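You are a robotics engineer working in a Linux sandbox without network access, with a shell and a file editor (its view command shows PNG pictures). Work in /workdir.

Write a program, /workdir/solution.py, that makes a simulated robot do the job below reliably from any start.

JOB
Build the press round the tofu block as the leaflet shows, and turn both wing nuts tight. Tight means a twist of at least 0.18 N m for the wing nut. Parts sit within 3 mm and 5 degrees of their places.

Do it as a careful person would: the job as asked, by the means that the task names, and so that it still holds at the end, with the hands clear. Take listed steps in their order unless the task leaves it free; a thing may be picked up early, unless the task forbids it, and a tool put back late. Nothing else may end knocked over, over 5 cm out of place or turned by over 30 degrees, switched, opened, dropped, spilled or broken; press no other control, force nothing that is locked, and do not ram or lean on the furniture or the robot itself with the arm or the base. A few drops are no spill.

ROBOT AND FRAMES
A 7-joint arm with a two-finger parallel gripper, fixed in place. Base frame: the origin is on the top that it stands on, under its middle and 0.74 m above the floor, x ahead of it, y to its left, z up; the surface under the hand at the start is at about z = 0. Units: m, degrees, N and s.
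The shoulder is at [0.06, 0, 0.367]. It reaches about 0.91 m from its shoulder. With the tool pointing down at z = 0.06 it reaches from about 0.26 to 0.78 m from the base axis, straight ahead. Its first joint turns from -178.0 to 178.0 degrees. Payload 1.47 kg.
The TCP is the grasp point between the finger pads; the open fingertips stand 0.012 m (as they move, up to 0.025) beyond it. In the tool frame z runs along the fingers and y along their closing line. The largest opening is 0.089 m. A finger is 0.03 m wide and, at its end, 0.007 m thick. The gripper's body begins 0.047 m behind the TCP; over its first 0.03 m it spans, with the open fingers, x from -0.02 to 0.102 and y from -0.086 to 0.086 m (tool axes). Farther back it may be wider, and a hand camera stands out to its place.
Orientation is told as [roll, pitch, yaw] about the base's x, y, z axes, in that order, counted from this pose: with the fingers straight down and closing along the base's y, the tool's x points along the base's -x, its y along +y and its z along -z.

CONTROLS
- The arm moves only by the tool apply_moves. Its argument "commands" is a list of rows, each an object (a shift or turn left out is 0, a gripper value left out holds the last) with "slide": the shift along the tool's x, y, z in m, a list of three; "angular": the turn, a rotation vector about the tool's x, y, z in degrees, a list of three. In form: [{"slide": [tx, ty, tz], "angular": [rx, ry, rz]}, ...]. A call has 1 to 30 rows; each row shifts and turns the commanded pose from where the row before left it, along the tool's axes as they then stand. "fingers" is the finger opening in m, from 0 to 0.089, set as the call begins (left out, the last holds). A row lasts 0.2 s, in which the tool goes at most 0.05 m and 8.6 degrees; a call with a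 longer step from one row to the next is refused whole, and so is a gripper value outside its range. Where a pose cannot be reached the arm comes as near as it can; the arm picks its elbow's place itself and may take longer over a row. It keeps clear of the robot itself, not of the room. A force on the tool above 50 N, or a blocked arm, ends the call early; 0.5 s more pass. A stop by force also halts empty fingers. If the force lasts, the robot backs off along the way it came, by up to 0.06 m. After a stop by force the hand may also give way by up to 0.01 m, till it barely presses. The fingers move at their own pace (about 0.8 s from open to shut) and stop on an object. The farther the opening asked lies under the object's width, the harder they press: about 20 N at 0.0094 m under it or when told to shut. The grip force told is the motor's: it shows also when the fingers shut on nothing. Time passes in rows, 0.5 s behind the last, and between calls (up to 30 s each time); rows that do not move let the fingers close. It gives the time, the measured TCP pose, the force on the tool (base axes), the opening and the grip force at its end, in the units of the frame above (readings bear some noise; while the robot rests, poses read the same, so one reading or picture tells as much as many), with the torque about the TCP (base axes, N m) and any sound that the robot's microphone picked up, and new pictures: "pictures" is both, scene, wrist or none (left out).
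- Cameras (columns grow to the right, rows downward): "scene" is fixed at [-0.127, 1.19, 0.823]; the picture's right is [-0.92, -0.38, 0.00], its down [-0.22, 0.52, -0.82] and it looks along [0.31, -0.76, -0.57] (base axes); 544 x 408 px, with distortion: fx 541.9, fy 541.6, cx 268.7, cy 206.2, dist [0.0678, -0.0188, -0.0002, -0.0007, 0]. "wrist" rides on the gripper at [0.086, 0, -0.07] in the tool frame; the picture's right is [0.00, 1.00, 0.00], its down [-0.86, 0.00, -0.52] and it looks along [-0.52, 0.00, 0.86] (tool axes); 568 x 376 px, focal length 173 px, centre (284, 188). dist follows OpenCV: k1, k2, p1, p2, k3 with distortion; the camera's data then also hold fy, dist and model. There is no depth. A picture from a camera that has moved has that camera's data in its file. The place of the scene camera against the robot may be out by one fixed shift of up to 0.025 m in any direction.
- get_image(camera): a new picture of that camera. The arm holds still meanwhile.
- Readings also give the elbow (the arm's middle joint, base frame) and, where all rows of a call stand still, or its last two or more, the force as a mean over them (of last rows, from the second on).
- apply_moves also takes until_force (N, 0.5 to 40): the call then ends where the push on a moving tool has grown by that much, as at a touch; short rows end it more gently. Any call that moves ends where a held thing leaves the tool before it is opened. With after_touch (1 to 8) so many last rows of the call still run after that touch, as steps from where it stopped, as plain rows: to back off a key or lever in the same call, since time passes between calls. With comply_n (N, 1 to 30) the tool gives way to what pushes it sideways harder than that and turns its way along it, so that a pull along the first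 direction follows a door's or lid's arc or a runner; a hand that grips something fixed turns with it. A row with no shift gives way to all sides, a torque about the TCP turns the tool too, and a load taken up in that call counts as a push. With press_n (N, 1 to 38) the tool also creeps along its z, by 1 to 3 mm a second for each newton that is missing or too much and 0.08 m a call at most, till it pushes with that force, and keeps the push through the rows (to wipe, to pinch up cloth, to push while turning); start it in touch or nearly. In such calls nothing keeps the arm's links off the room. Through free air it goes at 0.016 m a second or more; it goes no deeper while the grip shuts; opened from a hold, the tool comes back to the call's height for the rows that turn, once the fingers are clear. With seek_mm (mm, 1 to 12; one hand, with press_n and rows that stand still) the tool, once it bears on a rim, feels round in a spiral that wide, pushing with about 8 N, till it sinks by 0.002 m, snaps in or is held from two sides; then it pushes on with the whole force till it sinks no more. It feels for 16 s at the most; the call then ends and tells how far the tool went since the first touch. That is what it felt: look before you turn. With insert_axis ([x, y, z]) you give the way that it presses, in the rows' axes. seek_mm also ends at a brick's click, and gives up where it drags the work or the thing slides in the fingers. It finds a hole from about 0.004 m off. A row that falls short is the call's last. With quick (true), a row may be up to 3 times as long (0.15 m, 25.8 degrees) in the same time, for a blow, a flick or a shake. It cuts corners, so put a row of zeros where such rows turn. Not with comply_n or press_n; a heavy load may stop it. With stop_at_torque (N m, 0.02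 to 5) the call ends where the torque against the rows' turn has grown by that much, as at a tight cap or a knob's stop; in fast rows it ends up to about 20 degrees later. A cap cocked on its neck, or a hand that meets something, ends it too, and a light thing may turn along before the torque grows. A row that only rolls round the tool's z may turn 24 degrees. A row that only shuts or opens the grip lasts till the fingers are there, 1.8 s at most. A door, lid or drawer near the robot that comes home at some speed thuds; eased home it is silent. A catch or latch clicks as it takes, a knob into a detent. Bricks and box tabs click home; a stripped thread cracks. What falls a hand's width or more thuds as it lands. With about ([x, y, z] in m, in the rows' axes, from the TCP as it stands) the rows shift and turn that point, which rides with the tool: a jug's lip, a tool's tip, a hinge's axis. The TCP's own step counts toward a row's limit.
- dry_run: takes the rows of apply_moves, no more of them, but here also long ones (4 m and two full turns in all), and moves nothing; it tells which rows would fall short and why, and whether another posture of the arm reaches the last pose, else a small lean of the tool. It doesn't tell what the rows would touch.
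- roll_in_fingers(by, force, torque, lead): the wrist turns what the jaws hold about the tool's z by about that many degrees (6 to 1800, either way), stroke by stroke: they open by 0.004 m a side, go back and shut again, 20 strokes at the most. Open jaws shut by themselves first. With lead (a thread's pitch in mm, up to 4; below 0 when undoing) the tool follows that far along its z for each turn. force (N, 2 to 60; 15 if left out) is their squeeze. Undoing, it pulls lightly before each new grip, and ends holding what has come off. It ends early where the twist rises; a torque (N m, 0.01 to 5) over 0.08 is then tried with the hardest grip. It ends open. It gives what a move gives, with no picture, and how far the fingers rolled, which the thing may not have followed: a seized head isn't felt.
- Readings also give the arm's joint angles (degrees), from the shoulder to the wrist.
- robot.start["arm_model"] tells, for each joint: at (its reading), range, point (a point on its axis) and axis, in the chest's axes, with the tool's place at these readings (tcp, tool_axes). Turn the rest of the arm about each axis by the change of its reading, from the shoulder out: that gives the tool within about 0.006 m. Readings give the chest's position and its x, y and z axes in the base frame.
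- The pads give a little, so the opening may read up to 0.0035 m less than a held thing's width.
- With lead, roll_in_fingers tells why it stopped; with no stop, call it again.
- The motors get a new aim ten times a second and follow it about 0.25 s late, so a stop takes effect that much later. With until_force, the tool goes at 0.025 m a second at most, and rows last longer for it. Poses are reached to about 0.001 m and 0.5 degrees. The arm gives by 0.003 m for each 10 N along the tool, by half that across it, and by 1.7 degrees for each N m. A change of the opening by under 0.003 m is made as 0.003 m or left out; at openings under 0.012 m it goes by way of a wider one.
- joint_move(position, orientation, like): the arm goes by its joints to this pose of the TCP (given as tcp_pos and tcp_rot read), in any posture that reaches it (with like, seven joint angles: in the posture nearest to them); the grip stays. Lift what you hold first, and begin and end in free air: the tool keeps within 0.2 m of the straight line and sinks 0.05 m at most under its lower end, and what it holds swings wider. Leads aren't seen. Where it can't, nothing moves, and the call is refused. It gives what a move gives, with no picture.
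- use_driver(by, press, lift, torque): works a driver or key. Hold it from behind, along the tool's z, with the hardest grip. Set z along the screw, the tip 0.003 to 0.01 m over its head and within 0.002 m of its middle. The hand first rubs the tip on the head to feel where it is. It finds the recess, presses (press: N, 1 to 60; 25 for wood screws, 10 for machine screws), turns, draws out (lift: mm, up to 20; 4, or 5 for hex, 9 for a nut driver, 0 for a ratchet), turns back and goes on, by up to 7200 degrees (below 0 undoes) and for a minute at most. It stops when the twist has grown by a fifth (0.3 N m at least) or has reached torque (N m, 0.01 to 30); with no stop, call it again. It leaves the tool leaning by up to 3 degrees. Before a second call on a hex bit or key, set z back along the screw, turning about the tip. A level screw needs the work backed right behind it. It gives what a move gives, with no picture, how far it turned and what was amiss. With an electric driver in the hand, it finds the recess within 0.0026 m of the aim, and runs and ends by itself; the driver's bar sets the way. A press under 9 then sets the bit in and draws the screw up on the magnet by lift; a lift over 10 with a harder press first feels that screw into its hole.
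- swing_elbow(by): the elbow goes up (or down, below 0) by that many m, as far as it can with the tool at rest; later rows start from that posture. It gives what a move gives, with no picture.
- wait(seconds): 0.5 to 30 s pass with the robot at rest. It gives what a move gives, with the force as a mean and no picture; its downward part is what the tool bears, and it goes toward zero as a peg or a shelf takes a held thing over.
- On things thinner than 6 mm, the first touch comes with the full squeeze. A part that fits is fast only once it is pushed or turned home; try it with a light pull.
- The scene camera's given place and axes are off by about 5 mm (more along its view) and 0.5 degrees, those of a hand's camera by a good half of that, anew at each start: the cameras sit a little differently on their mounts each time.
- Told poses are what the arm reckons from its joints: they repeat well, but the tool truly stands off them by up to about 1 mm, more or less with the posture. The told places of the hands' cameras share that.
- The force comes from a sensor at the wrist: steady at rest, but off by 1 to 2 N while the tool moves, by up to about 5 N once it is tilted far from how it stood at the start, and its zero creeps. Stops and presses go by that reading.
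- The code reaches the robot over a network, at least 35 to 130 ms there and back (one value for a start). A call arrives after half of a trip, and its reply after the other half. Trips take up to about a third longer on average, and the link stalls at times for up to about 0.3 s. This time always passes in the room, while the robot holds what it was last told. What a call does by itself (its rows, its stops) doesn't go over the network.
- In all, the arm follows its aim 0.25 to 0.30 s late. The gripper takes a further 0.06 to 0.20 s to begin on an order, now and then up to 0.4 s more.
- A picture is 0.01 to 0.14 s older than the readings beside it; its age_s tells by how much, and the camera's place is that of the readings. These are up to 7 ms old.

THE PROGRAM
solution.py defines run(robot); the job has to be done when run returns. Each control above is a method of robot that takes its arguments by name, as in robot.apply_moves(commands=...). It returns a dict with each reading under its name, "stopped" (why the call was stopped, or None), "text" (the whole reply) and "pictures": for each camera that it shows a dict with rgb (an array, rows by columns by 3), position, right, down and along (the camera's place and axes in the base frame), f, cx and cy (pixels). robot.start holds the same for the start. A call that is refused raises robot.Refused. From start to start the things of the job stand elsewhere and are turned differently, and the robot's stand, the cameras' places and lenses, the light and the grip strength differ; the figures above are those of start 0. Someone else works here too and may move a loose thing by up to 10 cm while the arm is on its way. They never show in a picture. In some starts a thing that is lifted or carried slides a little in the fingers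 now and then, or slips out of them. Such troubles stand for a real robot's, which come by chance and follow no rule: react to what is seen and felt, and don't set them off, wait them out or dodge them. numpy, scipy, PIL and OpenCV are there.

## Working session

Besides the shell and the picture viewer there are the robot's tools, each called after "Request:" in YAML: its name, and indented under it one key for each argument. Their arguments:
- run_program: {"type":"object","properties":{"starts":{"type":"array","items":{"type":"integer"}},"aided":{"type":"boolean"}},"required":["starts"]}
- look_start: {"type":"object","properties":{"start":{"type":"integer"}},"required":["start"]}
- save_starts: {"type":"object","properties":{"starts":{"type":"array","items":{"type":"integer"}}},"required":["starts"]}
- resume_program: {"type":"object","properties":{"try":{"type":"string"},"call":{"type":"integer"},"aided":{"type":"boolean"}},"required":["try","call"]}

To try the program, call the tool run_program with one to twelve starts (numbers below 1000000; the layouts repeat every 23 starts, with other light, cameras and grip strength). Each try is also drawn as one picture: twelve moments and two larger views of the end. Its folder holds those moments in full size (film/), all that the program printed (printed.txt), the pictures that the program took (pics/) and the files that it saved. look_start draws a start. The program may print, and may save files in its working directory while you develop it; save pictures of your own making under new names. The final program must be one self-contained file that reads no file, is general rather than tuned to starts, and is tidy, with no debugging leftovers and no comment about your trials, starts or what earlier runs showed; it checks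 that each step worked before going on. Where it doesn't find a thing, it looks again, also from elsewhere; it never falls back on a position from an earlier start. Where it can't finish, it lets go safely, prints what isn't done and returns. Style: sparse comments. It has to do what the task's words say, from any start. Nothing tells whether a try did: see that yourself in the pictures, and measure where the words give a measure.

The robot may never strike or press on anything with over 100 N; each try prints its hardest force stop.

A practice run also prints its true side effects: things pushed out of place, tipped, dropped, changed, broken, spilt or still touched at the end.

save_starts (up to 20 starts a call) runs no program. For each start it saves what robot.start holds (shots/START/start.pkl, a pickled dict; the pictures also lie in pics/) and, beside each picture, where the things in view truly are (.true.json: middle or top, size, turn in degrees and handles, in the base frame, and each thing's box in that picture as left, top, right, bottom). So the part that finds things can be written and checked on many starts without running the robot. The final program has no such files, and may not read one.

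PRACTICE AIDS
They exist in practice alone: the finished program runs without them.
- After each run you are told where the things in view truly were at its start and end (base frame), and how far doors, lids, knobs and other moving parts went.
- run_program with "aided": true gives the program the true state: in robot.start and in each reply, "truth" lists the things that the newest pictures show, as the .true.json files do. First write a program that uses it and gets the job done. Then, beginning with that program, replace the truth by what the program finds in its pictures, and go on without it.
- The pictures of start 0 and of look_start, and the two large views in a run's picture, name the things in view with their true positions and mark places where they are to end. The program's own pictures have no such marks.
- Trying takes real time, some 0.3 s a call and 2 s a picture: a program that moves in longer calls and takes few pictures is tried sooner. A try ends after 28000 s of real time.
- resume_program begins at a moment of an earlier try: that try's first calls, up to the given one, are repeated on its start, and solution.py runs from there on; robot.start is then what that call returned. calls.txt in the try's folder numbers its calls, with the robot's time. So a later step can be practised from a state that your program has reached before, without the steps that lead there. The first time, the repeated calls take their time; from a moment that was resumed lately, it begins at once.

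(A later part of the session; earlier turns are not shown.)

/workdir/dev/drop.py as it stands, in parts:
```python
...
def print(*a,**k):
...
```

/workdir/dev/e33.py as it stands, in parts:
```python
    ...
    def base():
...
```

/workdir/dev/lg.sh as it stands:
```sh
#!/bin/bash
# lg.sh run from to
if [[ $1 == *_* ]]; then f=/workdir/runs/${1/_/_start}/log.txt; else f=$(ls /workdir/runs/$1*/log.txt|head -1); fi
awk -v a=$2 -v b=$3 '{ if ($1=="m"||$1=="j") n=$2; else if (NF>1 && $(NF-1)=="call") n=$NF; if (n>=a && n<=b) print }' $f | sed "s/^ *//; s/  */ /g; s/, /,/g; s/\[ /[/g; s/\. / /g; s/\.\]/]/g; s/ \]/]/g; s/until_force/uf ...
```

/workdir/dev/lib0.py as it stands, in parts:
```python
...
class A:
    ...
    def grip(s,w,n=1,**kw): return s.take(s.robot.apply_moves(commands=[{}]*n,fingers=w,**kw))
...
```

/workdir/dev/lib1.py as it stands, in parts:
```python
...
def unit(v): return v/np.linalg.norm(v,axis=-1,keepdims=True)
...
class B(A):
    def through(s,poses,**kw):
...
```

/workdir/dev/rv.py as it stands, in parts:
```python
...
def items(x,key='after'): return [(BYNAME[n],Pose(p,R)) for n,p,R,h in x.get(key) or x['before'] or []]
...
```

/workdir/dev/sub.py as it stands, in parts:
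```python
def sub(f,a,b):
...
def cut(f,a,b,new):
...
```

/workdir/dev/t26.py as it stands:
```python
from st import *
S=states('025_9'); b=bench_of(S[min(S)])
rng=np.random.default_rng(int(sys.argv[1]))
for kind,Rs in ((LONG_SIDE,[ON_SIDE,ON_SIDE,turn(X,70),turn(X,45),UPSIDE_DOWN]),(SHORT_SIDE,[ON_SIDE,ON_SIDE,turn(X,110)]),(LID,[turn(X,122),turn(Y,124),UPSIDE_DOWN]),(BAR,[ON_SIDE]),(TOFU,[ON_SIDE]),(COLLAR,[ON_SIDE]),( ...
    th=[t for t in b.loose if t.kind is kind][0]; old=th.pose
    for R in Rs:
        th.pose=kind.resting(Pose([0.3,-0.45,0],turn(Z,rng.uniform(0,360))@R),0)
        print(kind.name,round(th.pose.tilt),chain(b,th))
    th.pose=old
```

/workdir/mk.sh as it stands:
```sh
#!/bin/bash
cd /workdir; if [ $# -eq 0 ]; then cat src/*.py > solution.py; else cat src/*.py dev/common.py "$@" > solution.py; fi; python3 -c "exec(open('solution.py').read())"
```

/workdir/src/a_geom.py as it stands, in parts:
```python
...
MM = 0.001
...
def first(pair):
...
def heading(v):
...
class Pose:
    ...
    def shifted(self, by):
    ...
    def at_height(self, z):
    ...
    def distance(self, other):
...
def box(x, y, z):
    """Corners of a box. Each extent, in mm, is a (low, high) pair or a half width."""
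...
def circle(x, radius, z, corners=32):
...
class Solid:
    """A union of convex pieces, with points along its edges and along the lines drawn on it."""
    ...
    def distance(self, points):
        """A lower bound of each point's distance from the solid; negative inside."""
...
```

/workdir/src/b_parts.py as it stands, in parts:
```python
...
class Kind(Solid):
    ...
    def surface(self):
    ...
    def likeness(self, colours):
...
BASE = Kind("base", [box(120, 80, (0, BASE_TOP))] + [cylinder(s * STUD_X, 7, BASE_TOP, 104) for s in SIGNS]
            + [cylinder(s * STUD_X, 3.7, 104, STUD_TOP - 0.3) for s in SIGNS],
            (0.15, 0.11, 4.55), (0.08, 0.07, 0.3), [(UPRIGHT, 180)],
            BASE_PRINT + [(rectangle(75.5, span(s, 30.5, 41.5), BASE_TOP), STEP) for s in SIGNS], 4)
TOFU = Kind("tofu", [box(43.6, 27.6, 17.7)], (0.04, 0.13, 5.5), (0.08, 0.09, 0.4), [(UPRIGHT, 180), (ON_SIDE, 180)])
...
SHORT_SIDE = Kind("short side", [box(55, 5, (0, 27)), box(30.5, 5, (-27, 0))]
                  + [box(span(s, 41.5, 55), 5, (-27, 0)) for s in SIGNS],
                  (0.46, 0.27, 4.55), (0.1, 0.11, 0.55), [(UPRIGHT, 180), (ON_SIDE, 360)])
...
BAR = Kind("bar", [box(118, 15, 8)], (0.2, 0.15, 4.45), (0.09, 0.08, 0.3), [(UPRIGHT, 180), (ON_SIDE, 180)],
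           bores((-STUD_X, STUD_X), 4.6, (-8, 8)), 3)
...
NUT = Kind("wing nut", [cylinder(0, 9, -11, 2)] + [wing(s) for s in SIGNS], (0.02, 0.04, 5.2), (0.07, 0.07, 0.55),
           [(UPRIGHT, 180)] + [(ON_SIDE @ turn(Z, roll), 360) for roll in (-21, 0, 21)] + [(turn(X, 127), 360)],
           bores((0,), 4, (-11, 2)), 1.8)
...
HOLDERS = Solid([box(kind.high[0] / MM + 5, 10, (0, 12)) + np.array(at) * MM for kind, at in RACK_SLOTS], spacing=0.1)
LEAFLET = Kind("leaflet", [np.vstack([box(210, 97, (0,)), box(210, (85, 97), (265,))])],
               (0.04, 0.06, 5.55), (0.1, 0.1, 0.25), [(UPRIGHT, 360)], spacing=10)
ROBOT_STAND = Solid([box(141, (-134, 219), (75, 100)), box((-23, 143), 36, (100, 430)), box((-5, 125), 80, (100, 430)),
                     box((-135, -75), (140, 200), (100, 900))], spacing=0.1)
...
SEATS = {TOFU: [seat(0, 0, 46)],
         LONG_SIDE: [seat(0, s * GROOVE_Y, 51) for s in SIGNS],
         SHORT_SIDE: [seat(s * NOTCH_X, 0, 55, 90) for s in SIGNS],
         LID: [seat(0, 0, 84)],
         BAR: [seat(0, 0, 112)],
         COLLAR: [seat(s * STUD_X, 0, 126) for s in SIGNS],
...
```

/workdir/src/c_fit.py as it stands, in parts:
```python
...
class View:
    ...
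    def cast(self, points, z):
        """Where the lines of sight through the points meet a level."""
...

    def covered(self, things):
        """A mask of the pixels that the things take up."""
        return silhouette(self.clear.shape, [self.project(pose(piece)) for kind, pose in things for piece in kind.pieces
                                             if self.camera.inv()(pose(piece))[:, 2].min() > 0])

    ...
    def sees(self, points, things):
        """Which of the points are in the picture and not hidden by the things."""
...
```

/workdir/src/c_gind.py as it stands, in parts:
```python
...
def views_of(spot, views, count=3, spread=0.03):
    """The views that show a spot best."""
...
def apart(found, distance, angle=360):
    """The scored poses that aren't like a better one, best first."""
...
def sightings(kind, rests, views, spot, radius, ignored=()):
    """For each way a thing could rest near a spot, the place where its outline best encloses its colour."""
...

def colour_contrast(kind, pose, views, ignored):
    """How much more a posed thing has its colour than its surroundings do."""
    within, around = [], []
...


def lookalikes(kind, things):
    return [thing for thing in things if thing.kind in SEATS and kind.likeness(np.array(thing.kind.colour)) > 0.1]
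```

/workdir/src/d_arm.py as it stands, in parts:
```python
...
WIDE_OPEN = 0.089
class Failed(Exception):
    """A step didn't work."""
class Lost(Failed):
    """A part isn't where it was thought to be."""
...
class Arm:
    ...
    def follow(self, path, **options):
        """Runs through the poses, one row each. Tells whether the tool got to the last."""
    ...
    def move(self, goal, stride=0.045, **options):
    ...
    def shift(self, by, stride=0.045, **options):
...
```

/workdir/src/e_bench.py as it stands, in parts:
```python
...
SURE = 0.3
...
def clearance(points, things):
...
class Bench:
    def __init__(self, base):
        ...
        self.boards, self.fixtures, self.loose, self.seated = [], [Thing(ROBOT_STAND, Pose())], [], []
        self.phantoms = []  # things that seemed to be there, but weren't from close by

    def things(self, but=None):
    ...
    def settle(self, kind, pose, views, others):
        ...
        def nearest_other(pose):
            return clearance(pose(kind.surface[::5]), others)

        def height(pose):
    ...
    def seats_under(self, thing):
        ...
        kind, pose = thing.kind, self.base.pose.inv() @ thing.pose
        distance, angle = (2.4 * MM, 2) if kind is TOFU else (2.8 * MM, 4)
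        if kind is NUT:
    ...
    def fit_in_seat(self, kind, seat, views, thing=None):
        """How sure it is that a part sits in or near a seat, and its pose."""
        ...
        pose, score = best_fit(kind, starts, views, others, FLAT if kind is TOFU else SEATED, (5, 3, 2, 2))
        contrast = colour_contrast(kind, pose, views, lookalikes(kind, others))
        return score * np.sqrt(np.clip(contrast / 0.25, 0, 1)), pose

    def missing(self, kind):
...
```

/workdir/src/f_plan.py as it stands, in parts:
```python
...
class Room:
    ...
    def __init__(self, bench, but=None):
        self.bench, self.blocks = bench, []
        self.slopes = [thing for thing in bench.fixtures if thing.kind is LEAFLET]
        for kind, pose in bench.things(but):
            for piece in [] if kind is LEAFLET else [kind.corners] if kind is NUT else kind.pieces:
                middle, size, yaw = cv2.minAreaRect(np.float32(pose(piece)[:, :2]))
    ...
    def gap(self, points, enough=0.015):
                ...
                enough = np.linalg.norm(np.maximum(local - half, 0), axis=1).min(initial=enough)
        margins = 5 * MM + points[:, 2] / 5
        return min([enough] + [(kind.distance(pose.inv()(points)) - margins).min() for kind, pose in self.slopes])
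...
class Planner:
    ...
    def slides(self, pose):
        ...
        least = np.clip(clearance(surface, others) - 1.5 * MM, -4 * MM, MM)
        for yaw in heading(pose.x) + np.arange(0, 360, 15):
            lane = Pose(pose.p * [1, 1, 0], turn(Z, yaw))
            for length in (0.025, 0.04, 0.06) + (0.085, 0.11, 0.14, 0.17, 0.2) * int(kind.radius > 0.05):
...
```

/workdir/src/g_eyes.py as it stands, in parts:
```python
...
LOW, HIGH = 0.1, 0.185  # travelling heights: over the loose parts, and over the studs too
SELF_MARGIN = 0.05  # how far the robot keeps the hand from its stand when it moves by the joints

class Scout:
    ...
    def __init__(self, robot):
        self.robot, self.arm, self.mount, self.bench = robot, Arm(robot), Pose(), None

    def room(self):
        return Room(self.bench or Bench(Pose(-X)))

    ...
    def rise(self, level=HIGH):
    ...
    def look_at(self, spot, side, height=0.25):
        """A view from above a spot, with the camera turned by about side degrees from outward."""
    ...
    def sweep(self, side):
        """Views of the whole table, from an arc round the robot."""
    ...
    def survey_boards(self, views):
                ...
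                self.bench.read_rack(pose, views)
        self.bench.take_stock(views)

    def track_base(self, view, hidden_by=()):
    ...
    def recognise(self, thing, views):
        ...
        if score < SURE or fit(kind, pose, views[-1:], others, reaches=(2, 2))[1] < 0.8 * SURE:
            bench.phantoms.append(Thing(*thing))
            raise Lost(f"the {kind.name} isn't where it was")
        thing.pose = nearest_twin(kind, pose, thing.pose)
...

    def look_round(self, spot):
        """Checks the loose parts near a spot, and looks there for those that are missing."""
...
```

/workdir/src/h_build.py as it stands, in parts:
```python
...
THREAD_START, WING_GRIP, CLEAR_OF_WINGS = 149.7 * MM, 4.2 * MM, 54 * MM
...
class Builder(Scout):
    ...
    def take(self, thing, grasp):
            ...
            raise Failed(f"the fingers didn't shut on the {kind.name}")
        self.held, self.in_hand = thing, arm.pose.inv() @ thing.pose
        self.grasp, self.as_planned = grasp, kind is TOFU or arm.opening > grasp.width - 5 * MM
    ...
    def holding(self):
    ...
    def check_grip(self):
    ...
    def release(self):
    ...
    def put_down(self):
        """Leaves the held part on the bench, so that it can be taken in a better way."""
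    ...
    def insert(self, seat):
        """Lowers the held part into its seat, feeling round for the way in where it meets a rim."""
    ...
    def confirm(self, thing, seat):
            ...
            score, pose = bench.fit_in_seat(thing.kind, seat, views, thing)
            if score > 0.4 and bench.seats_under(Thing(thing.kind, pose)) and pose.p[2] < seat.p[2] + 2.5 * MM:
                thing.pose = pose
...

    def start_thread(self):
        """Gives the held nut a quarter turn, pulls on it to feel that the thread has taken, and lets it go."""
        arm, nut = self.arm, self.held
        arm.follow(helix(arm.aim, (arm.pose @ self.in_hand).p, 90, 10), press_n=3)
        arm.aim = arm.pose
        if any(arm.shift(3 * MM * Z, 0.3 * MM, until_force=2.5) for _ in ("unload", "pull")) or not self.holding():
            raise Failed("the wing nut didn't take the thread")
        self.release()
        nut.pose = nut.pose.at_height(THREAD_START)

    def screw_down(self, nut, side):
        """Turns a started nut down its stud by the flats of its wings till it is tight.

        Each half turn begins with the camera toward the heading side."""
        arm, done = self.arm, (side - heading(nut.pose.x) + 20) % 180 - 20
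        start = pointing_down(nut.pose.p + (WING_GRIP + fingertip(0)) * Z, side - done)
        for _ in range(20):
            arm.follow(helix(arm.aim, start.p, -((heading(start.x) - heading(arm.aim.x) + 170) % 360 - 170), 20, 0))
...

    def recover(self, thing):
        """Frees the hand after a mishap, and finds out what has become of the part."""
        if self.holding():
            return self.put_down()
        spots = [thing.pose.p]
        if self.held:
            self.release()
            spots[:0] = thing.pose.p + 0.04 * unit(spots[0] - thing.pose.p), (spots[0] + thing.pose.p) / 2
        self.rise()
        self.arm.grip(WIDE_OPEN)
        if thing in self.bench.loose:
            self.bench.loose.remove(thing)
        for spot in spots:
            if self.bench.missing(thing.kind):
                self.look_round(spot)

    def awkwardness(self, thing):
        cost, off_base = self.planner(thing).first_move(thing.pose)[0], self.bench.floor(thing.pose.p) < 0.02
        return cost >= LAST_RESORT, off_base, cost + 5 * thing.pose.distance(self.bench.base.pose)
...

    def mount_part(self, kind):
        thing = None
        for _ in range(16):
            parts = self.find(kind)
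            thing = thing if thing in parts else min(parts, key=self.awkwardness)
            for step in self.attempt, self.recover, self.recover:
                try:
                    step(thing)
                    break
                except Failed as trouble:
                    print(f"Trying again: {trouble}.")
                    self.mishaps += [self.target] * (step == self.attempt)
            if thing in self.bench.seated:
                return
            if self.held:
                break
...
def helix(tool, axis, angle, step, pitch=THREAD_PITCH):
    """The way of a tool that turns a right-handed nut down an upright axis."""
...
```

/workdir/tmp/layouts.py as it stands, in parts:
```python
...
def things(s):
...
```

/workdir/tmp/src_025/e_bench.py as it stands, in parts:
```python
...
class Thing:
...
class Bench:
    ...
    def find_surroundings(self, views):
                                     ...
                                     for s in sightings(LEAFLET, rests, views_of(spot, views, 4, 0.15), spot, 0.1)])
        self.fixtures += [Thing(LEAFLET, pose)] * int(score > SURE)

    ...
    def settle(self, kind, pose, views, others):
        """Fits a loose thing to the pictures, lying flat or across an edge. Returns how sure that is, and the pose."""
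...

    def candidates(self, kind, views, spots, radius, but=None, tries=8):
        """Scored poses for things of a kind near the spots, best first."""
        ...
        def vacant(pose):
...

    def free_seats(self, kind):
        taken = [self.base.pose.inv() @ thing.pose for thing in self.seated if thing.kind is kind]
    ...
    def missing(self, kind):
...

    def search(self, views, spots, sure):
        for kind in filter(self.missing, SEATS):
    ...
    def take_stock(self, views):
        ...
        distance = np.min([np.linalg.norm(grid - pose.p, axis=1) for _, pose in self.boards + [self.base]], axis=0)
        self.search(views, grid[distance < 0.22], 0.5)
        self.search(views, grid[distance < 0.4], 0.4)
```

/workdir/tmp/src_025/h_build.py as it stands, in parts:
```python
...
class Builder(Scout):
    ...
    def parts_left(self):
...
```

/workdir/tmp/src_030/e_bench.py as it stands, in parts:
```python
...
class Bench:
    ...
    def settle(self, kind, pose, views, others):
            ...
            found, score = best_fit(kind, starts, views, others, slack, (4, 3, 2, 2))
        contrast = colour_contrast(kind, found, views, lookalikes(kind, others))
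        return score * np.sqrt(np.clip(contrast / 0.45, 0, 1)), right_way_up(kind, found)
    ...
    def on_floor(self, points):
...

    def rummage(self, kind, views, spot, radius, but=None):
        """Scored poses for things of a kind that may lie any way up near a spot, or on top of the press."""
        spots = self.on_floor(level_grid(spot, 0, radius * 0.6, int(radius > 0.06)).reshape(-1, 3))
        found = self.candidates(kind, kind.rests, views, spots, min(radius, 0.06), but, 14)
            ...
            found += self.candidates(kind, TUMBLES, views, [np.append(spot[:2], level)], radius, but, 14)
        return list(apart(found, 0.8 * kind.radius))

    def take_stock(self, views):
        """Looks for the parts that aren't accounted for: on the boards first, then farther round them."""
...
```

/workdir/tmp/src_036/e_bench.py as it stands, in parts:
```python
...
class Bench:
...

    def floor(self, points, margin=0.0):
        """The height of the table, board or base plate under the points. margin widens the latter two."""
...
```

View /workdir/tmp/n.png

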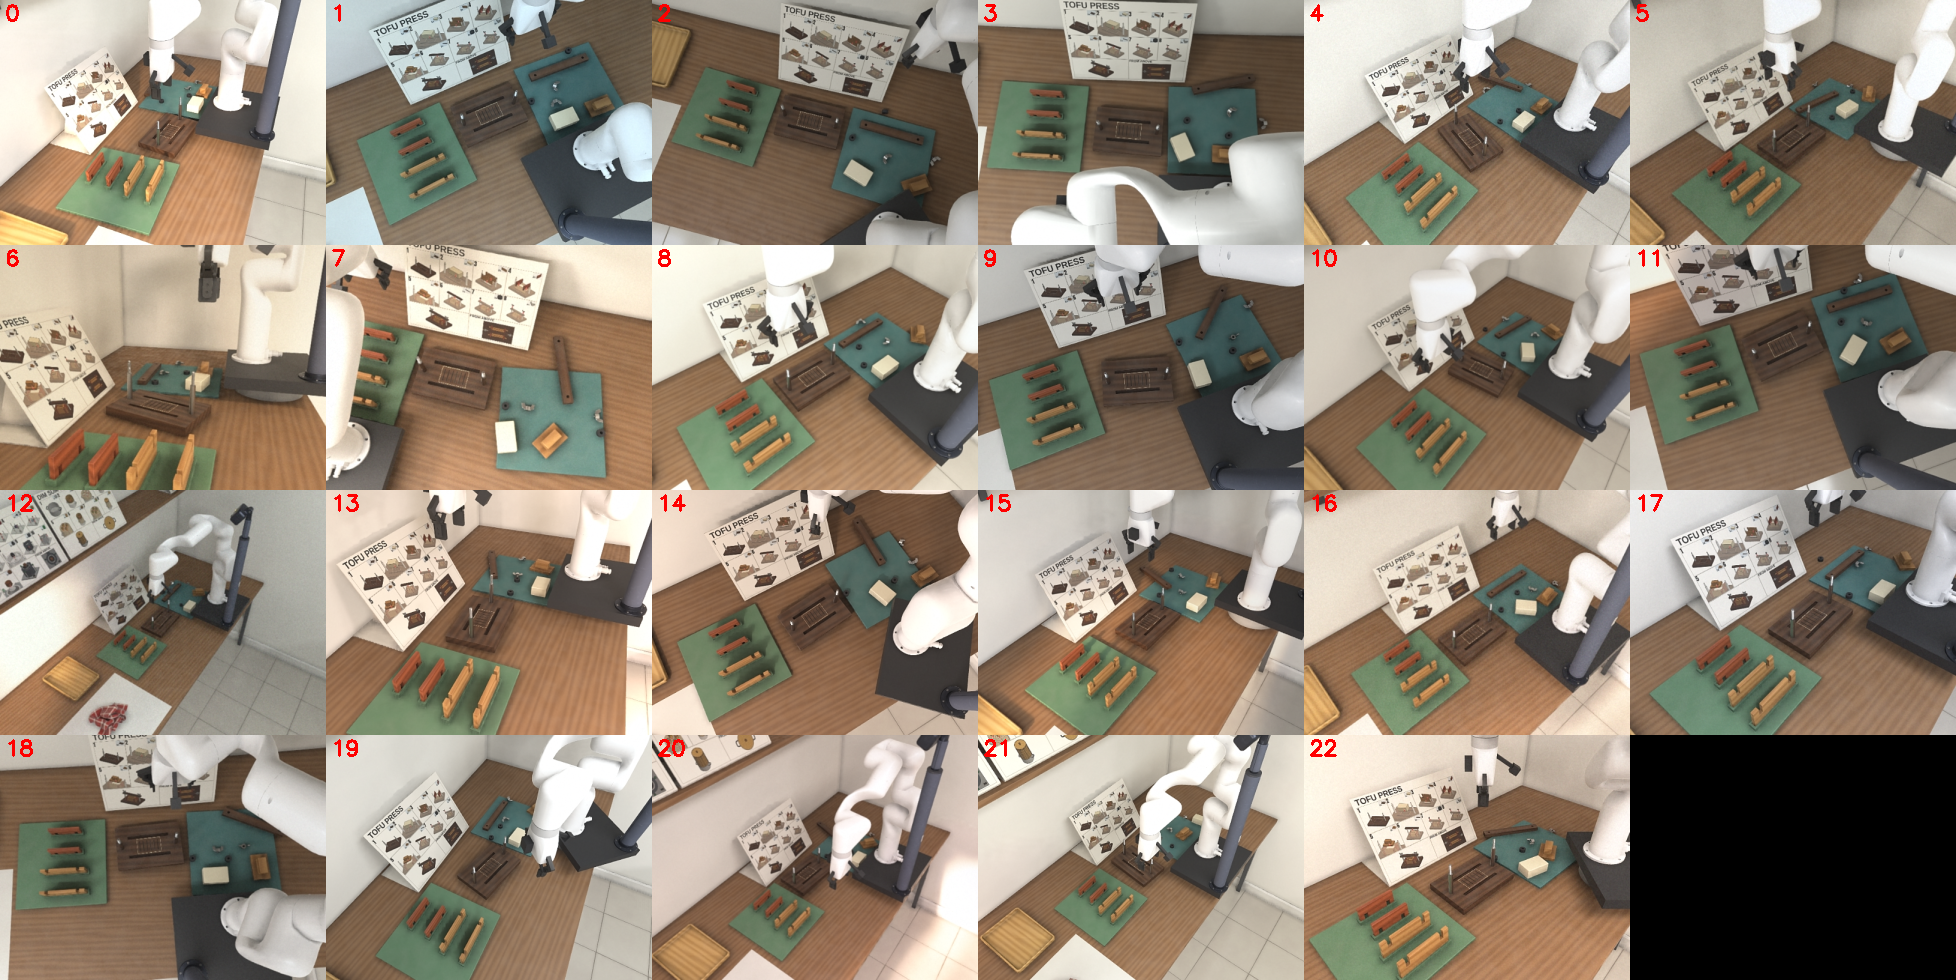

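```bash
cd /workdir; dev/lg.sh 052_9 466 545 210 | grep -v "travel\|> find\|> attempt\|> approach\|> take\|> reach\|recognise\|^j " | cut -c1-190 | awk 'NR<22 || (NR>44)' | head -75; cat dev/t51.py
```

```text
m 468 1 [0 0 15.1] {} [255.5 207 207.4] [0.0,0.3,58.6] w 41.7 g 27.8 F [0.1,-1.8,0.3] T [0.29,-0.01,-0.04] 
= inspect_grip 0.703 vs grasp [0.2 0.1 0.6] rpy [0.3 0.1 -0] TRUE d [-0.4 -1.1 0.3] yaw -32.0 tilt 0 v91
= track_base 0.6336 [283.5 301.6 -0] rpy [-0 0 73.8] TRUE d [0.5 0.6 -70] yaw -106.0 tilt 0
m 470 1 [-0.8 -0.2 10] {} [255.7 207.4 196.9] [0.0,0.3,58.6] w 41.7 g 28.3 F [-0.6,-1.7,0.7] T [0.28,-0.12,-0.04] 
m 471 3 [0 0 13.9] {uf: 5} [256.1 207.6 183.2] [0.1,0.3,58.7] w 41.7 g 28.3 F [-0.9,-1.8,0.7] T [0.27,-0.16,-0.04] 
= inspect_grip 0.7182 vs grasp [0.1 0.1 0.4] rpy [0.2 0.2 -0.2] TRUE d [-0.8 -0.4 -0.1] yaw -32.0 tilt 0 v92
= track_base 0.6438 [283.5 301.4 -0] rpy [-0 0 73.7] TRUE d [0.5 0.4 -70] yaw -106.0 tilt 0
> insert [-98 0 143] rpy [0 0 -105] call 472
m 473 1 [0.2 0 -0.1] {} [256 207.7 183.6] [0.0,0.3,58.6] w 41.7 g 27.8 F [-0.4,-1.6,0.6] T [0.26,-0.09,-0.04] 
m 474 13 [0 0 10.3] {uf: 3.5} [255.8 207.6 176.9] [0.0,0.3,58.6] w 41.7 g 27.3 F [-0.4,-1.9,1.1] T [0.28,-0.06,-0.04] stopped in row 11 F
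> start_thread call 474
m 475 10 [-0.1 0.2 0.3] {press_n: 3} [255.9 207.2 176.7] [-0.4,0.0,-31.4] w 41.7 g 27.3 F [-0.3,-2.4,1.0] T [0.25,-0.04,-0.03] 
m 476 11 [0 0 -3] {uf: 2.5} [256.1 207.2 179.9] [-0.3,0.0,-31.2] w 41.7 g 27.8 F [0.0,-2.0,0.3] T [0.31,-0.02,-0.04] 
! start_thread Failed("the wing nut didnt take the thread")
! attempt Failed("the wing nut didnt take the thread")
> recover wing nut [256.2 207.6 157.9] rpy [-0.1 0.3 -31.5] call 476
> put_down call 476
m 477 4 [0 -0.3 -41.6] {} [255.9 207.5 221.5] [-0.4,0.0,-31.2] w 41.7 g 27.7 F [-0.3,-1.9,0.4] T [0.31,-0.07,-0.05] 
refused joint_move it found no way there; nothing moved [65 -22 -65 150 -152 -49 35]
m 481 6 [-0.5 0.4 135] {} [408.5 -148.7 86.1] [0.0,0.2,-74.6] w 41.7 g 28.2 F [-0.6,-1.7,0.3] T [0.27,-0.12,-0.04] 
= inspect_grip 0.7262 vs grasp [0.2 0.1 -2.2] rpy [-0.1 0.2 -0.3] TRUE d [-0.7 0.2 -1.8] yaw -165.0 tilt 4 v93
m 504 1 [-0.4 0.2 -0.7] {} [255.1 207.5 174.8] [0.3,1.0,133.8] w 41.7 g 28.0 F [-0.4,-1.6,0.5] T [0.26,-0.08,-0.04] 
m 505 14 [-0.2 0 11.2] {uf: 3.5} [254.3 206.9 167] [0.4,1.0,133.8] w 41.7 g 28.1 F [-0.5,-1.7,0.7] T [0.24,-0.07,-0.04] stopped in row 13 F
> start_thread call 505
m 506 10 [-1.5 -1.3 0.3] {press_n: 3} [255.7 208.4 166.9] [0.2,1.0,43.7] w 41.7 g 28.3 F [-0.3,-2.3,3.7] T [0.26,-0.03,-0.03] 
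m 507 11 [0.1 0 -3] {uf: 2.5} [255.6 208.6 168.7] [0.2,1.1,43.6] w 41.7 g 27.5 F [-0.1,-1.6,0.0] T [0.25,-0.04,-0.05] 
! start_thread Failed("the wing nut didnt take the thread")
! attempt Failed("the wing nut didnt take the thread")
> recover wing nut [256.1 207.4 158.9] rpy [0.6 -0.1 43.6] call 507
> put_down call 507
m 508 4 [0.7 0.1 -41.8] {} [255.8 208.2 211.6] [0.2,1.1,43.6] w 41.7 g 27.7 F [-0.3,-1.7,0.3] T [0.28,-0.07,-0.05] 
m 510 6 [-2.2 -0.4 135] {} [407.7 -146.8 76.9] [0.2,0.8,45.2] w 41.7 g 28.0 F [-0.2,-1.5,0.7] T [0.24,-0.05,-0.03] 
= inspect_grip 0.659 vs grasp [1.1 -0.1 0.3] rpy [0.5 -0.2 -0.2] TRUE d [0.3 0.2 -0.5] yaw -48.0 tilt 6 v99
> lower call 511
m 512 12 [-0.6 -0.1 35.4] {uf: 4} [408.4 -147 42] [0.2,0.8,45.2] w 41.7 g 27.6 F [-0.3,-1.4,0.2] T [0.24,-0.05,-0.05] 
m 513 13 [-0.1 0 9] {uf: 2.5} [408.1 -146.9 38] [0.2,0.8,45.2] w 41.7 g 27.9 F [-0.2,-1.6,1.0] T [0.27,-0.04,-0.05] stopped in row 8 F
> let_go call 513
m 514 1 [0 0 0] {fingers: 0.054} [408.1 -146.9 37.9] [0.2,0.8,45.2] w 53.8 g 0.1 F [-0.4,-1.7,0.7] T [0.28,-0.08,-0.05] 
m 515 4 [0.6 0 -35] {} [408 -146.8 73.6] [0.2,0.8,45.2] w 53.8 g 0.0 F [-0.3,-1.8,0.7] T [0.29,-0.07,-0.05] 
m 516 8 [2.2 0.4 -134.3] {} [408.1 -147.1 207.8] [0.2,0.8,45.2] w 53.8 g 0.1 F [0.1,-1.4,0.2] T [0.23,-0.01,-0.04] 
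m 518 5 [0 0 93] {fingers: 0.054} [408.9 -148.3 113.6] [0.0,0.2,45.2] w 53.8 g 0.1 F [-0.3,-1.3,0.9] T [0.22,-0.05,-0.04] 
m 520 10 [0.6 -0.4 48] {uf: 6} [408.1 -148.8 66.2] [0.0,0.2,45.2] w 53.8 g 0.0 F [-0.4,-1.7,1.0] T [0.28,-0.07,-0.04] 
m 522 2 [0.1 -0.3 6] {fingers: 0.054} [409 -148.7 60.7] [0.0,0.2,45.7] w 53.8 g 0.1 F [-0.4,-1.5,0.5] T [0.25,-0.07,-0.03] 
m 523 12 [0 0 22.3] {uf: 4} [408.8 -149 37.9] [-0.1,0.2,45.7] w 53.8 g 0.1 F [-0.4,-1.5,0.7] T [0.23,-0.08,-0.04] 
m 524 1 [0 0 0] {fingers: 0.028} [408.8 -148.9 38.1] [-0.1,0.2,45.7] w 41.7 g 27.8 F [-0.4,-1.0,1.4] T [0.23,-0.05,-0.04] 
m 525 5 [0 0 -16] {uf: 15} [408.6 -148.8 53.8] [0.0,0.2,45.7] w 41.7 g 28.1 F [0.1,-1.5,0.5] T [0.25,-0.01,-0.04] 
= inspect_grip 0.6651 vs grasp [0.2 -0.3 -0.4] rpy [0.5 0.2 -0.1] TRUE d [-0.5 -0.2 -0.3] yaw -47.0 tilt 1 v102
> line_up [-98 0 143] rpy [0 0 -45] call 526
m 527 5 [0 0 -74.5] {} [408.6 -149.1 128.3] [-0.1,0.2,45.7] w 41.7 g 28.3 F [0.1,-1.6,0.7] T [0.26,-0.02,-0.05] 
= inspect_grip 0.6304 vs grasp [0.4 -0.2 0.2] rpy [0.9 0.3 -0.3] TRUE d [0.5 0.3 0.1] yaw 26.0 tilt 0 v103
= track_base 0.6913 [283.4 301.9 -0] rpy [-0 0 73.7] TRUE d [-0.6 0.9 -70] yaw -106.0 tilt 0
m 530 1 [0 0.3 10] {} [255.4 207.5 188.4] [-0.3,1.2,119.0] w 41.7 g 28.3 F [-0.2,-1.7,0.7] T [0.28,-0.05,-0.04] 
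m 531 3 [-0.2 0.1 13.6] {uf: 5} [255.7 208.1 174.6] [-0.3,1.1,119.0] w 41.7 g 27.9 F [0.0,-1.5,0.6] T [0.25,-0.02,-0.04] 
= inspect_grip 0.6569 vs grasp [0.2 -0.2 -0.2] rpy [1.2 0.3 -0.5] TRUE d [0.2 -0.2 -0.2] yaw 27.0 tilt 1 v104
= track_base 0.657 [283.5 301.8 -0] rpy [-0 0 73.7] TRUE d [-0.5 0.8 -70] yaw -106.0 tilt 0
> insert [-98 0 143] rpy [0 0 -45] call 532
m 533 1 [0 -0.4 -0.1] {} [255.6 208.1 174.7] [-0.3,1.1,119.0] w 41.7 g 28.1 F [-0.1,-1.7,0.4] T [0.28,-0.03,-0.04] 
m 534 13 [-0.2 0 9.9] {uf: 3.5} [255.7 208.4 168.2] [-0.3,1.1,119.0] w 41.7 g 28.0 F [-0.1,-1.3,0.9] T [0.25,-0.02,-0.04] stopped in row 12 F
> start_thread call 534
m 535 10 [-1 -1 0.3] {press_n: 3} [256.3 207.5 167.3] [-0.6,1.5,28.9] w 41.7 g 27.4 F [0.5,-6.3,3.2] T [0.1,0.07,-0.02] 
m 536 11 [0.1 0 -3] {uf: 2.5} [256.4 207.4 167.3] [-0.6,1.3,28.5] w 41.7 g 28.4 F [-0.5,-4.7,2.3] T [0.2,-0.07,-0.03] stopped in row 3 F
m 537 11 [0.1 0 -3] {uf: 2.5} [256.3 207.5 167.2] [-0.7,1.5,28.8] w 41.7 g 28.0 F [-0.1,-4.7,2.0] T [0.21,0.0,-0.07] stopped in row 3 F
m 538 1 [0 0 0] {fingers: 0.054} [257.1 209.4 167.1] [-0.3,1.1,28.8] w 53.8 g 0.0 F [0.1,-1.7,0.7] T [0.27,-0.01,-0.05] 
> screw_down wing nut [255.9 206.8 149.7] rpy [-0.3 -0.4 -61.6] -60.93 call 538
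m 539 5 [0.8 0.9 0] {} [255.4 208.6 167] [-0.7,1.0,118.9] w 53.8 g 0.0 F [-0.2,-1.0,0.8] T [0.18,-0.05,-0.04] 
m 540 2 [0.9 -0.5 -10.6] {} [256.3 208.3 178] [-0.3,-0.3,118.6] w 53.8 g 0.0 F [0.0,-1.3,0.2] T [0.2,-0.03,-0.05] 
m 541 1 [0 0 0] {fingers: 0.0} [255.6 207.8 177.7] [-0.1,-0.2,118.6] w 3.9 g 26.4 F [-2.4,-2.7,0.6] T [0.21,-0.01,-0.03] 
m 542 30 [0 0 0.5] {stop_at_torque: 0.08} [256.8 207 177.2] [0.1,-0.2,-1.1] w 3.9 g 26.0 F [0.9,-6.0,0.9] T [0.17,0.0,-0.01] 
m 543 15 [0 0 0.2] {stop_at_torque: 0.08} [256 206.4 177] [0.2,0.0,-60.6] w 3.9 g 25.4 F [-1.8,-7.5,1.8] T [0.1,0.05,-0.01] 
m 544 1 [0 0 0] {fingers: 0.054} [256.1 206.7 177] [0.2,0.1,-60.6] w 53.8 g 0.1 F [0.0,-1.6,0.5] T [0.27,-0.01,-0.04] 
m 545 10 [0.8 -1.1 0] {} [256.5 207.4 177.3] [-0.2,-0.5,119.3] w 53.8 g 0.1 F [0.1,-1.1,0.7] T [0.18,0.0,-0.05] 
from st import *
import re,collections
def mk(x): return View(dict(rgb=cv2.imdecode(x['png'],1),f=x['f'],cx=x['c'][0],cy=x['c'][1]),Pose(*x['cam']),Pose(*x['tool']),x['w'])
K={k.name:k for k in SEATS}; R=collections.defaultdict(list)
for f in sorted(glob.glob('/workdir/runs/*/views.pkl')):
    if f[14:17]<'030' or '042'<=f[14:17]<='048': continue
    V=pickle.load(open(f,'rb')); L=open(f.replace('views.pkl','log.txt')).read()
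    for i in map(int,re.findall(r'= confirm .* v(\d+)',L)):
        st=V[i]['after']; b=Bench(Pose(st[0][1],st[0][2])); view=mk(V[i])
        th=[Thing(K[n],Pose(p,r)) for n,p,r,_ in st[1:]]
        for t in th:
            if b.seats_under(t): b.seated.append(t)
        if not b.seated: continue
        last=b.seated.pop(); seat=b.seats_under(last)[0]
        def sc(kind,seat):
            pose,e=best_fit(kind,[b.base.pose@seat@Pose(R=turn(Z,a)) for a in (range(0,180,20) if kind is NUT else [0])],[view],b.things(),FLAT if kind is TOFU else SEATED,(5,3,2,2))
            d=((b.base.pose@seat).inv()@pose).p*1000
            return e,colour_contrast(kind,pose,[view],lookalikes(kind,b.things())),np.linalg.norm(d[:2]),d[2]
        R[last.kind.name,1].append(sc(last.kind,seat)); b.seated.append(last)
        if b.parts_left(): k=b.parts_left()[0]; R[k.name,0].append(sc(k,b.free_seats(k)[0]))
for k in sorted(R): a=np.array(R[k]); q=lambda c:np.percentile(a[:,c],[0,10,50,90,100]).round(2); print(k,len(a),'edge',q(0),'con',q(1),*(('xy',q(2)[2:],'z',q(3)[::2]) if k[1] else ()))
```

```bash
cd /workdir; cat dev/sub.py; ./ed.sh <<'E'
sub('b_parts','''ROBOT_STAND = Solid(''','''BACKDROP = Solid([np.vstack([box(214, 102, (0,)), box(214, (80, 102), (269,))]), box(1500, (85, 400), (0, 1500))],
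                 spacing=1)  # the leaflet, with a margin, and the wall behind it
STUDS = Solid(BASE.pieces[1:], spacing=0.1)
ROBOT_STAND = Solid(''')
cut('c_gind','def colour_contrast(','def lookalikes(','''def colour_contrast(kind, pose, views, ignored, backdrop):
    """How much more a posed thing has its colour than its surroundings do, where no backdrop shows through."""
    sums = np.zeros((2, 3))
    for view in views:
        inside = view.covered([(kind, pose)])
        ring = cv2.dilate(inside, np.ones((7, 7))) & ~inside & ~view.covered(ignored)
        for total, mask in zip(sums, (inside, ring)):
            pixels = np.argwhere(mask & view.clear)
            stride = len(pixels) // 500 + 1
            pixels = pixels[::stride]
            plain = pixels[view.sees(view.on_table(pixels[:, ::-1]), backdrop)]
            total += stride * np.array([kind.likeness(view.colours[tuple(plain.T)]).sum(), len(plain), len(pixels)])
    within, around = sums[:, 0] / np.maximum(sums[:, 1], 0.4 * sums[:, 2] + 1)
    return within - around


''')
sub('c_fit','''    def covered(self, things):''','''    def on_table(self, pixels):
        return self.cast(self.camera(np.column_stack([(pixels - self.middle) / self.focal, np.ones(len(pixels))])), 0)

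    def covered(self, things):''')
sub('e_bench','''        self.phantoms = []  # things that seemed to be there, but weren't from close by
''','''        self.leads = {kind: [] for kind in SEATS}  # scored poses at which missing parts were sighted from afar
        self.phantoms = []  # things that seemed to be there, but weren't from close by
''')
sub('e_bench','''    def floor(self, points, margin=0.0):''','''    def backdrop(self):
        """The things whose looks may pass for a part."""
        return [Thing(STUDS, self.base.pose)] + [thing for thing in self.fixtures if thing.kind is not HOLDERS]

    def floor(self, points, margin=0.0):''')
sub('e_bench','[Thing(LEAFLET, pose)] * int','[Thing(BACKDROP, pose)] * int')
sub('e_bench','''            return clearance(pose(kind.surface[::5]), others)
''','''            return clearance(pose(kind.surface[::5]), [t for t in others if t.kind not in (BACKDROP, ROBOT_STAND)])
''')
sub('e_bench','''            contrast = colour_contrast(kind, found, views, lookalikes(kind, others))''','''            contrast = colour_contrast(kind, found, views, lookalikes(kind, others), self.backdrop())''')
cut('e_bench','''    def candidates(self''','''    def free_seats''','''    def vacant(self, pose, but=None):
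        """Whether a pose lies on or near the boards, and outside all known things."""
        middle = pose.p[None]
        return clearance(middle, self.boards + [self.base]) < 0.2 and clearance(middle, self.things(but)) > 2 * MM

    def candidates(self, kind, rests, views, spots, radius, but=None, tries=8):
        """Scored poses for things of a kind near the spots, best first."""
        others = self.things(but)
        found = [sighting for spot in spots for sighting in
                 sightings(kind, rests, views_of(spot, views), spot, radius, lookalikes(kind, others))]
        likely = (pose for _, pose in apart(found, kind.radius / 2, 25) if self.vacant(pose, but))
        fitted = [self.settle(kind, pose, views_of(pose.p, views), others) for pose in itertools.islice(likely, tries)]
        return [(score, pose) for score, pose in fitted if score > SURE and self.vacant(pose, but)]

''')
sub('e_bench','''(2.4 * MM, 2) if kind is TOFU else (2.8 * MM, 4)''','''(2.4 * MM, 2) if kind is TOFU else (4.5 * MM, 4)''')
sub('e_bench','''        contrast = colour_contrast(kind, pose, views, lookalikes(kind, others))
        return score * np.sqrt(np.clip(contrast / 0.25, 0, 1)), pose
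''','''        if kind is not BAR:
            contrast = colour_contrast(kind, pose, views, lookalikes(kind, others), self.backdrop())
            score *= np.sqrt(np.clip(contrast / (0.15 if kind is SHORT_SIDE else 0.25), 0, 1))
        return score, pose
''')
cut('e_bench','''    def search(self''','''    def rummage''','''    def follow_leads(self, sure):
        """Takes the missing parts to be at the best of their sightings, as far as these are sure enough."""
        for kind, leads in self.leads.items():
            marks = [pose for other, pose in self.phantoms if other is kind]
            rated = [(score * 0.7 ** sum(mark.distance(pose) < 0.015 for mark in marks), pose) for score, pose in leads]
            for score, pose in apart(rated, min(0.8 * kind.radius, 0.04)):
                thing = Thing(kind, pose)
                if score > sure and self.missing(kind) and (self.vacant(pose) or self.near_seat(thing)):
                    self.loose.append(thing)
                    leads[:] = [lead for lead in leads if lead[1].distance(pose) > 0.015]

    def near_seat(self, thing):
        return any((self.base.pose @ seat).distance(thing.pose) < 0.015 for seat in self.free_seats(thing.kind))

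''')
cut('e_bench','''    def rummage''','''        spots = self.on_floor(level_grid''','''    def rummage(self, kind, views, spot, radius, but=None):
        """Scored poses for things of a kind that may lie any way up near a spot, or on top of the press."""
''')
sub('e_bench','''        return list(apart(found, 0.8 * kind.radius))

    def take_stock(self, views):''','''        return found

    def take_stock(self, views, sure):''')
sub('e_bench','''        self.search(views, grid[distance < 0.22], 0.5)
        self.search(views, grid[distance < 0.4], 0.4)
''','''        for spots in self.on_floor(grid[distance < 0.22]), self.on_floor(grid[distance < 0.4]):
            for kind in filter(self.missing, SEATS):
                self.leads[kind] += self.candidates(kind, kind.rests, views, spots, 0.06, tries=14 * self.missing(kind))
            self.follow_leads(sure)
''')
sub('f_plan','if thing.kind is LEAFLET]','if thing.kind is BACKDROP]')
sub('f_plan','[] if kind is LEAFLET else','[] if kind is BACKDROP else')
sub('f_plan','margins = 5 * MM + points[:, 2] / 5','margins = points[:, 2] / 5')
sub('f_plan','''        for yaw in heading(pose.x) + np.arange(0, 360, 15):
''','''        on_wing_tips = kind is NUT and pose.tilt > 160  # It topples when it is pushed across its wings.
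        for yaw in heading(pose.x) + (np.array([-105, -90, -75, 75, 90, 105]) if on_wing_tips else np.arange(0, 360, 15)):
''')
sub('g_eyes','''SELF_MARGIN =''','''SEARCHES = (80, 0.6), (30, 0.5), (130, 0.4)  # rounds: the side to look from, and how sure a sighting has to be
SELF_MARGIN =''')
sub('g_eyes','''Pose(), None

''','''Pose(), None
        self.trail, self.agenda = [], []  # where parts were lost, and the looks still to be taken for them

''')
sub('g_eyes','''        self.bench.take_stock(views)
''','''        self.bench.take_stock(views, 0.5)
        self.bench.follow_leads(0.4)
''')
sub('g_eyes','''            bench.phantoms.append(Thing(*thing))
''','')
s=open('src/g_eyes.py').read(); i=s.index('    def look_round(')
open('src/g_eyes.py','w').write(s[:i]+'''    def look_round(self, spot, side):
        """Checks the loose parts near a spot, and looks there for those that are missing."""
        bench, views = self.bench, [self.look_at(spot, side - 160), self.look_at(spot, side)]
        for thing in [thing for thing in bench.loose if np.linalg.norm((thing.pose.p - spot)[:2]) < 0.15]:
            score, pose = bench.settle(*thing, views, bench.things(thing))
            if score > 0.4:
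                thing.pose = pose
            else:
                bench.loose.remove(thing)
        for kind in filter(bench.missing, SEATS):
            bench.leads[kind] += bench.rummage(kind, views, spot, 0.16)
            if kind is bench.parts_left()[0] and np.linalg.norm((bench.base.pose.p - spot)[:2]) < 0.16:
                seated = [bench.fit_in_seat(kind, seat, views) for seat in bench.free_seats(kind)]
                bench.leads[kind] += [(score + 0.1, pose) for score, pose in seated if score > 0.4]

    def plan_search(self):
        """Starts afresh: where parts were lost, then the press and the boards, then the whole table (None)."""
        bench = self.bench
        places = [(0, Pose(p).at_height(0)) for p in self.trail + [t.pose.p for t in [bench.base] + bench.boards]]
        spots = [pose.p for _, pose in apart(places, 0.07)]
        self.agenda = [(spot, side, sure) for side, sure in SEARCHES for spot in [None, *spots]][1:] + [(None, 0, SURE)]
        bench.leads = {kind: [] for kind in SEATS}

    def find(self, kind):
        """The loose parts of a kind. Those that are missing are searched for."""
        bench = self.bench
        while self.agenda:
            spot, side, sure = self.agenda[0]
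            bench.follow_leads(sure)
            if not bench.missing(kind) or (spot is None and any(thing.kind is kind for thing in bench.loose)):
                break
            self.agenda.pop(0)
            with contextlib.suppress(Failed):
                if spot is None:
                    bench.take_stock(self.sweep(side - 100) + [self.look_at(t.pose.p, side) for t in bench.boards], sure)
                else:
                    self.look_round(spot, side)
        bench.follow_leads(0.45)
        parts = [thing for thing in bench.loose if thing.kind is kind]
        if not parts:
            raise Failed(f"the {kind.name} wasn't found")
        return parts
''')
sub('h_build','''        self.held, self.in_hand = thing,''','''        if arm.opening < 2 * MM:
            raise Lost(f"the fingers shut on no {kind.name}")
        self.held, self.in_hand = thing,''')
sub('h_build','seat.p[2] + 2.5 * MM:','seat.p[2] + 3.2 * MM:')
cut('h_build','''    def start_thread(self):''','''    def screw_down''','''    def start_thread(self):
        """Gives the held nut a quarter turn and pulls on it, at spots all round, till the thread has taken it."""
        arm, nut, above = self.arm, self.held, self.arm.aim.shifted(3 * MM * Z)
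        for offset in circle(0, 1.7, 0, 6):
            arm.follow(helix(arm.aim, (arm.pose @ self.in_hand).p, 90, 10), press_n=3)
            arm.aim = arm.pose
            came_up = any(arm.shift(3 * MM * Z, 0.3 * MM, until_force=2.5) for _ in ("unload", "pull"))
            self.check_grip()
            if not came_up:
                self.release()
                nut.pose = nut.pose.at_height(THREAD_START)
                return
            arm.move(above.shifted(offset))
            arm.shift(-7 * MM * Z, 0.8 * MM, until_force=3.5)
        raise Failed("the wing nut didn't take the thread")

''')
cut('h_build','''    def recover(self, thing):''','''    def awkwardness''','''    def recover(self, thing):
        """Frees the hand after a mishap, and plans where to look for the part."""
        if self.holding():
            return self.put_down()
        last_seen = thing.pose.p
        if self.held:
            self.release()
            slipped = thing.pose.p
            self.trail[:0] = slipped + 0.04 * unit(last_seen - slipped), (slipped + last_seen) / 2, last_seen
            self.plan_search()
        else:
            self.agenda.insert(0, (last_seen, *SEARCHES[0]))
        if thing in self.bench.loose:
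            self.bench.loose.remove(thing)
        self.rise()
        self.arm.grip(WIDE_OPEN)

''')
cut('h_build','''    def mount_part(self, kind):''','''            if thing in self.bench.seated:''','''    def mount_part(self, kind):
        thing, self.trail = None, self.trail if any(map(self.bench.missing, SEATS)) else []
        self.plan_search()
        for _ in range(25):
            parts = self.find(kind)
            thing = thing if thing in parts else min(parts, key=self.awkwardness)
            for step in self.attempt, self.recover, self.recover:
                try:
                    step(thing)
                    break
                except Failed as trouble:
                    print(f"Trying again: {trouble}.")
                    self.mishaps += [self.target] * (step == self.attempt)
                    self.bench.phantoms += [Thing(*thing)] * (isinstance(trouble, Lost) and not self.held)
''')
E
./mk.sh; awk 'length>120{print FILENAME": "FNR}' src/*.py; grep -n "LEAFLET" src/*.py dev/t28.py dev/t26.py; cat dev/t28.py | head -30; ls -la runs/05*/views.pkl
```

```text
def sub(f,a,b):
    f='/workdir/'+(f if '/' in f else f'src/{f}.py'); s=open(f).read(); assert s.count(a)==1,(f,a,s.count(a)); open(f,'w').write(s.replace(a,b))
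def cut(f,a,b,new):
    "replace from marker a up to (not including) marker b"
    f='/workdir/'+(f if '/' in f else f'src/{f}.py'); s=open(f).read(); assert s.count(a)==1,(f,a,s.count(a)); i=s.index(a); j=s.index(b,i+1) if b else len(s); open(f,'w').write(s[:i]+new+s[j:])
src/f_plan.py: 272
src/g_eyes.py: 197
src/b_parts.py:85:LEAFLET = Kind("leaflet", [np.vstack([box(210, 97, (0,)), box(210, (85, 97), (265,))])],
src/e_bench.py:72:        pose, score = best(LEAFLET, [s for spot, rests in facing
src/e_bench.py:73:                                     for s in sightings(LEAFLET, rests, views_of(spot, views, 4, 0.15), spot, 0.1)])
dev/t28.py:6:    b.fixtures+=[Thing(HOLDERS,b.boards[0].pose),Thing(LEAFLET,P(truths(d,LEAFLET)[0],0))]
from st import *
def true_bench(s):
    d=data(s); P=lambda t,z=None:Pose([*t['centre'][:2],t['centre'][2] if z is None else z],turn(Z,t['yaw']))
    b=Bench(P(truths(d,BASE)[0],0))
    b.boards=[Thing(k,P(truths(d,k)[0],0)) for k in BOARDS]
    b.fixtures+=[Thing(HOLDERS,b.boards[0].pose),Thing(LEAFLET,P(truths(d,LEAFLET)[0],0))]
    for k in SEATS:
        for t in truths(d,k):
            p=P(t)
            if t['tilt']>5: p=p@Pose(R=turn(X,t['tilt'])@turn(Z,-20 if k is NUT and t['tilt']>45 else 0))
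            b.loose.append(Thing(k,p))
    return b
def edge(b,th):
    pts=th.pose(th.kind.surface); o=[]
    for k,p in b.boards+[b.base]:
        l=np.abs(p.inv()(pts))[:,:2]-k.pieces[0].max(0)[:2]; o.append(np.linalg.norm(np.maximum(l,0),axis=1).min())
    return min(o)*1000
if __name__=='__main__':
  for s in range(23):
    b=true_bench(s); out=[]
    for th in b.loose:
        if th.kind is TOFU:
            c,g=Planner(b,th).best_grasp(th.pose); out.append(f'tofu x{th.pose.p[0]*1000:.0f} c{c:.1f} lean {g and np.degrees(np.arcsin(abs(g.tool.y[2]))):.0f}')
        elif th.kind in(NUT,COLLAR):
            if th.pose.tilt>5 or edge(b,th)>0: out.append(f"{th.kind.name[-3:]} t{th.pose.tilt:.0f}"+(f" e{edge(b,th):.0f}" if b.floor(th.pose.p)==0 else ''))
        elif th.pose.tilt>1: out.append(f'{th.kind.name} t{th.pose.tilt:.0f}')
    print(s,' | '.join(out))
-rw-r--r-- 1 agent agent 23349780 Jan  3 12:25 runs/050_start7/views.pkl
-rw-r--r-- 1 agent agent 24836636 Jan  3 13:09 runs/051_start11/views.pkl
-rw-r--r-- 1 agent agent 37149892 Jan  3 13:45 runs/052_start14/views.pkl
-rw-r--r-- 1 agent agent 27776524 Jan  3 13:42 runs/052_start5/views.pkl
-rw-r--r-- 1 agent agent 32151515 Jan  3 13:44 runs/052_start6/views.pkl
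-rw-r--r-- 1 agent agent 26877675 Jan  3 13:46 runs/052_start9/views.pkl
```

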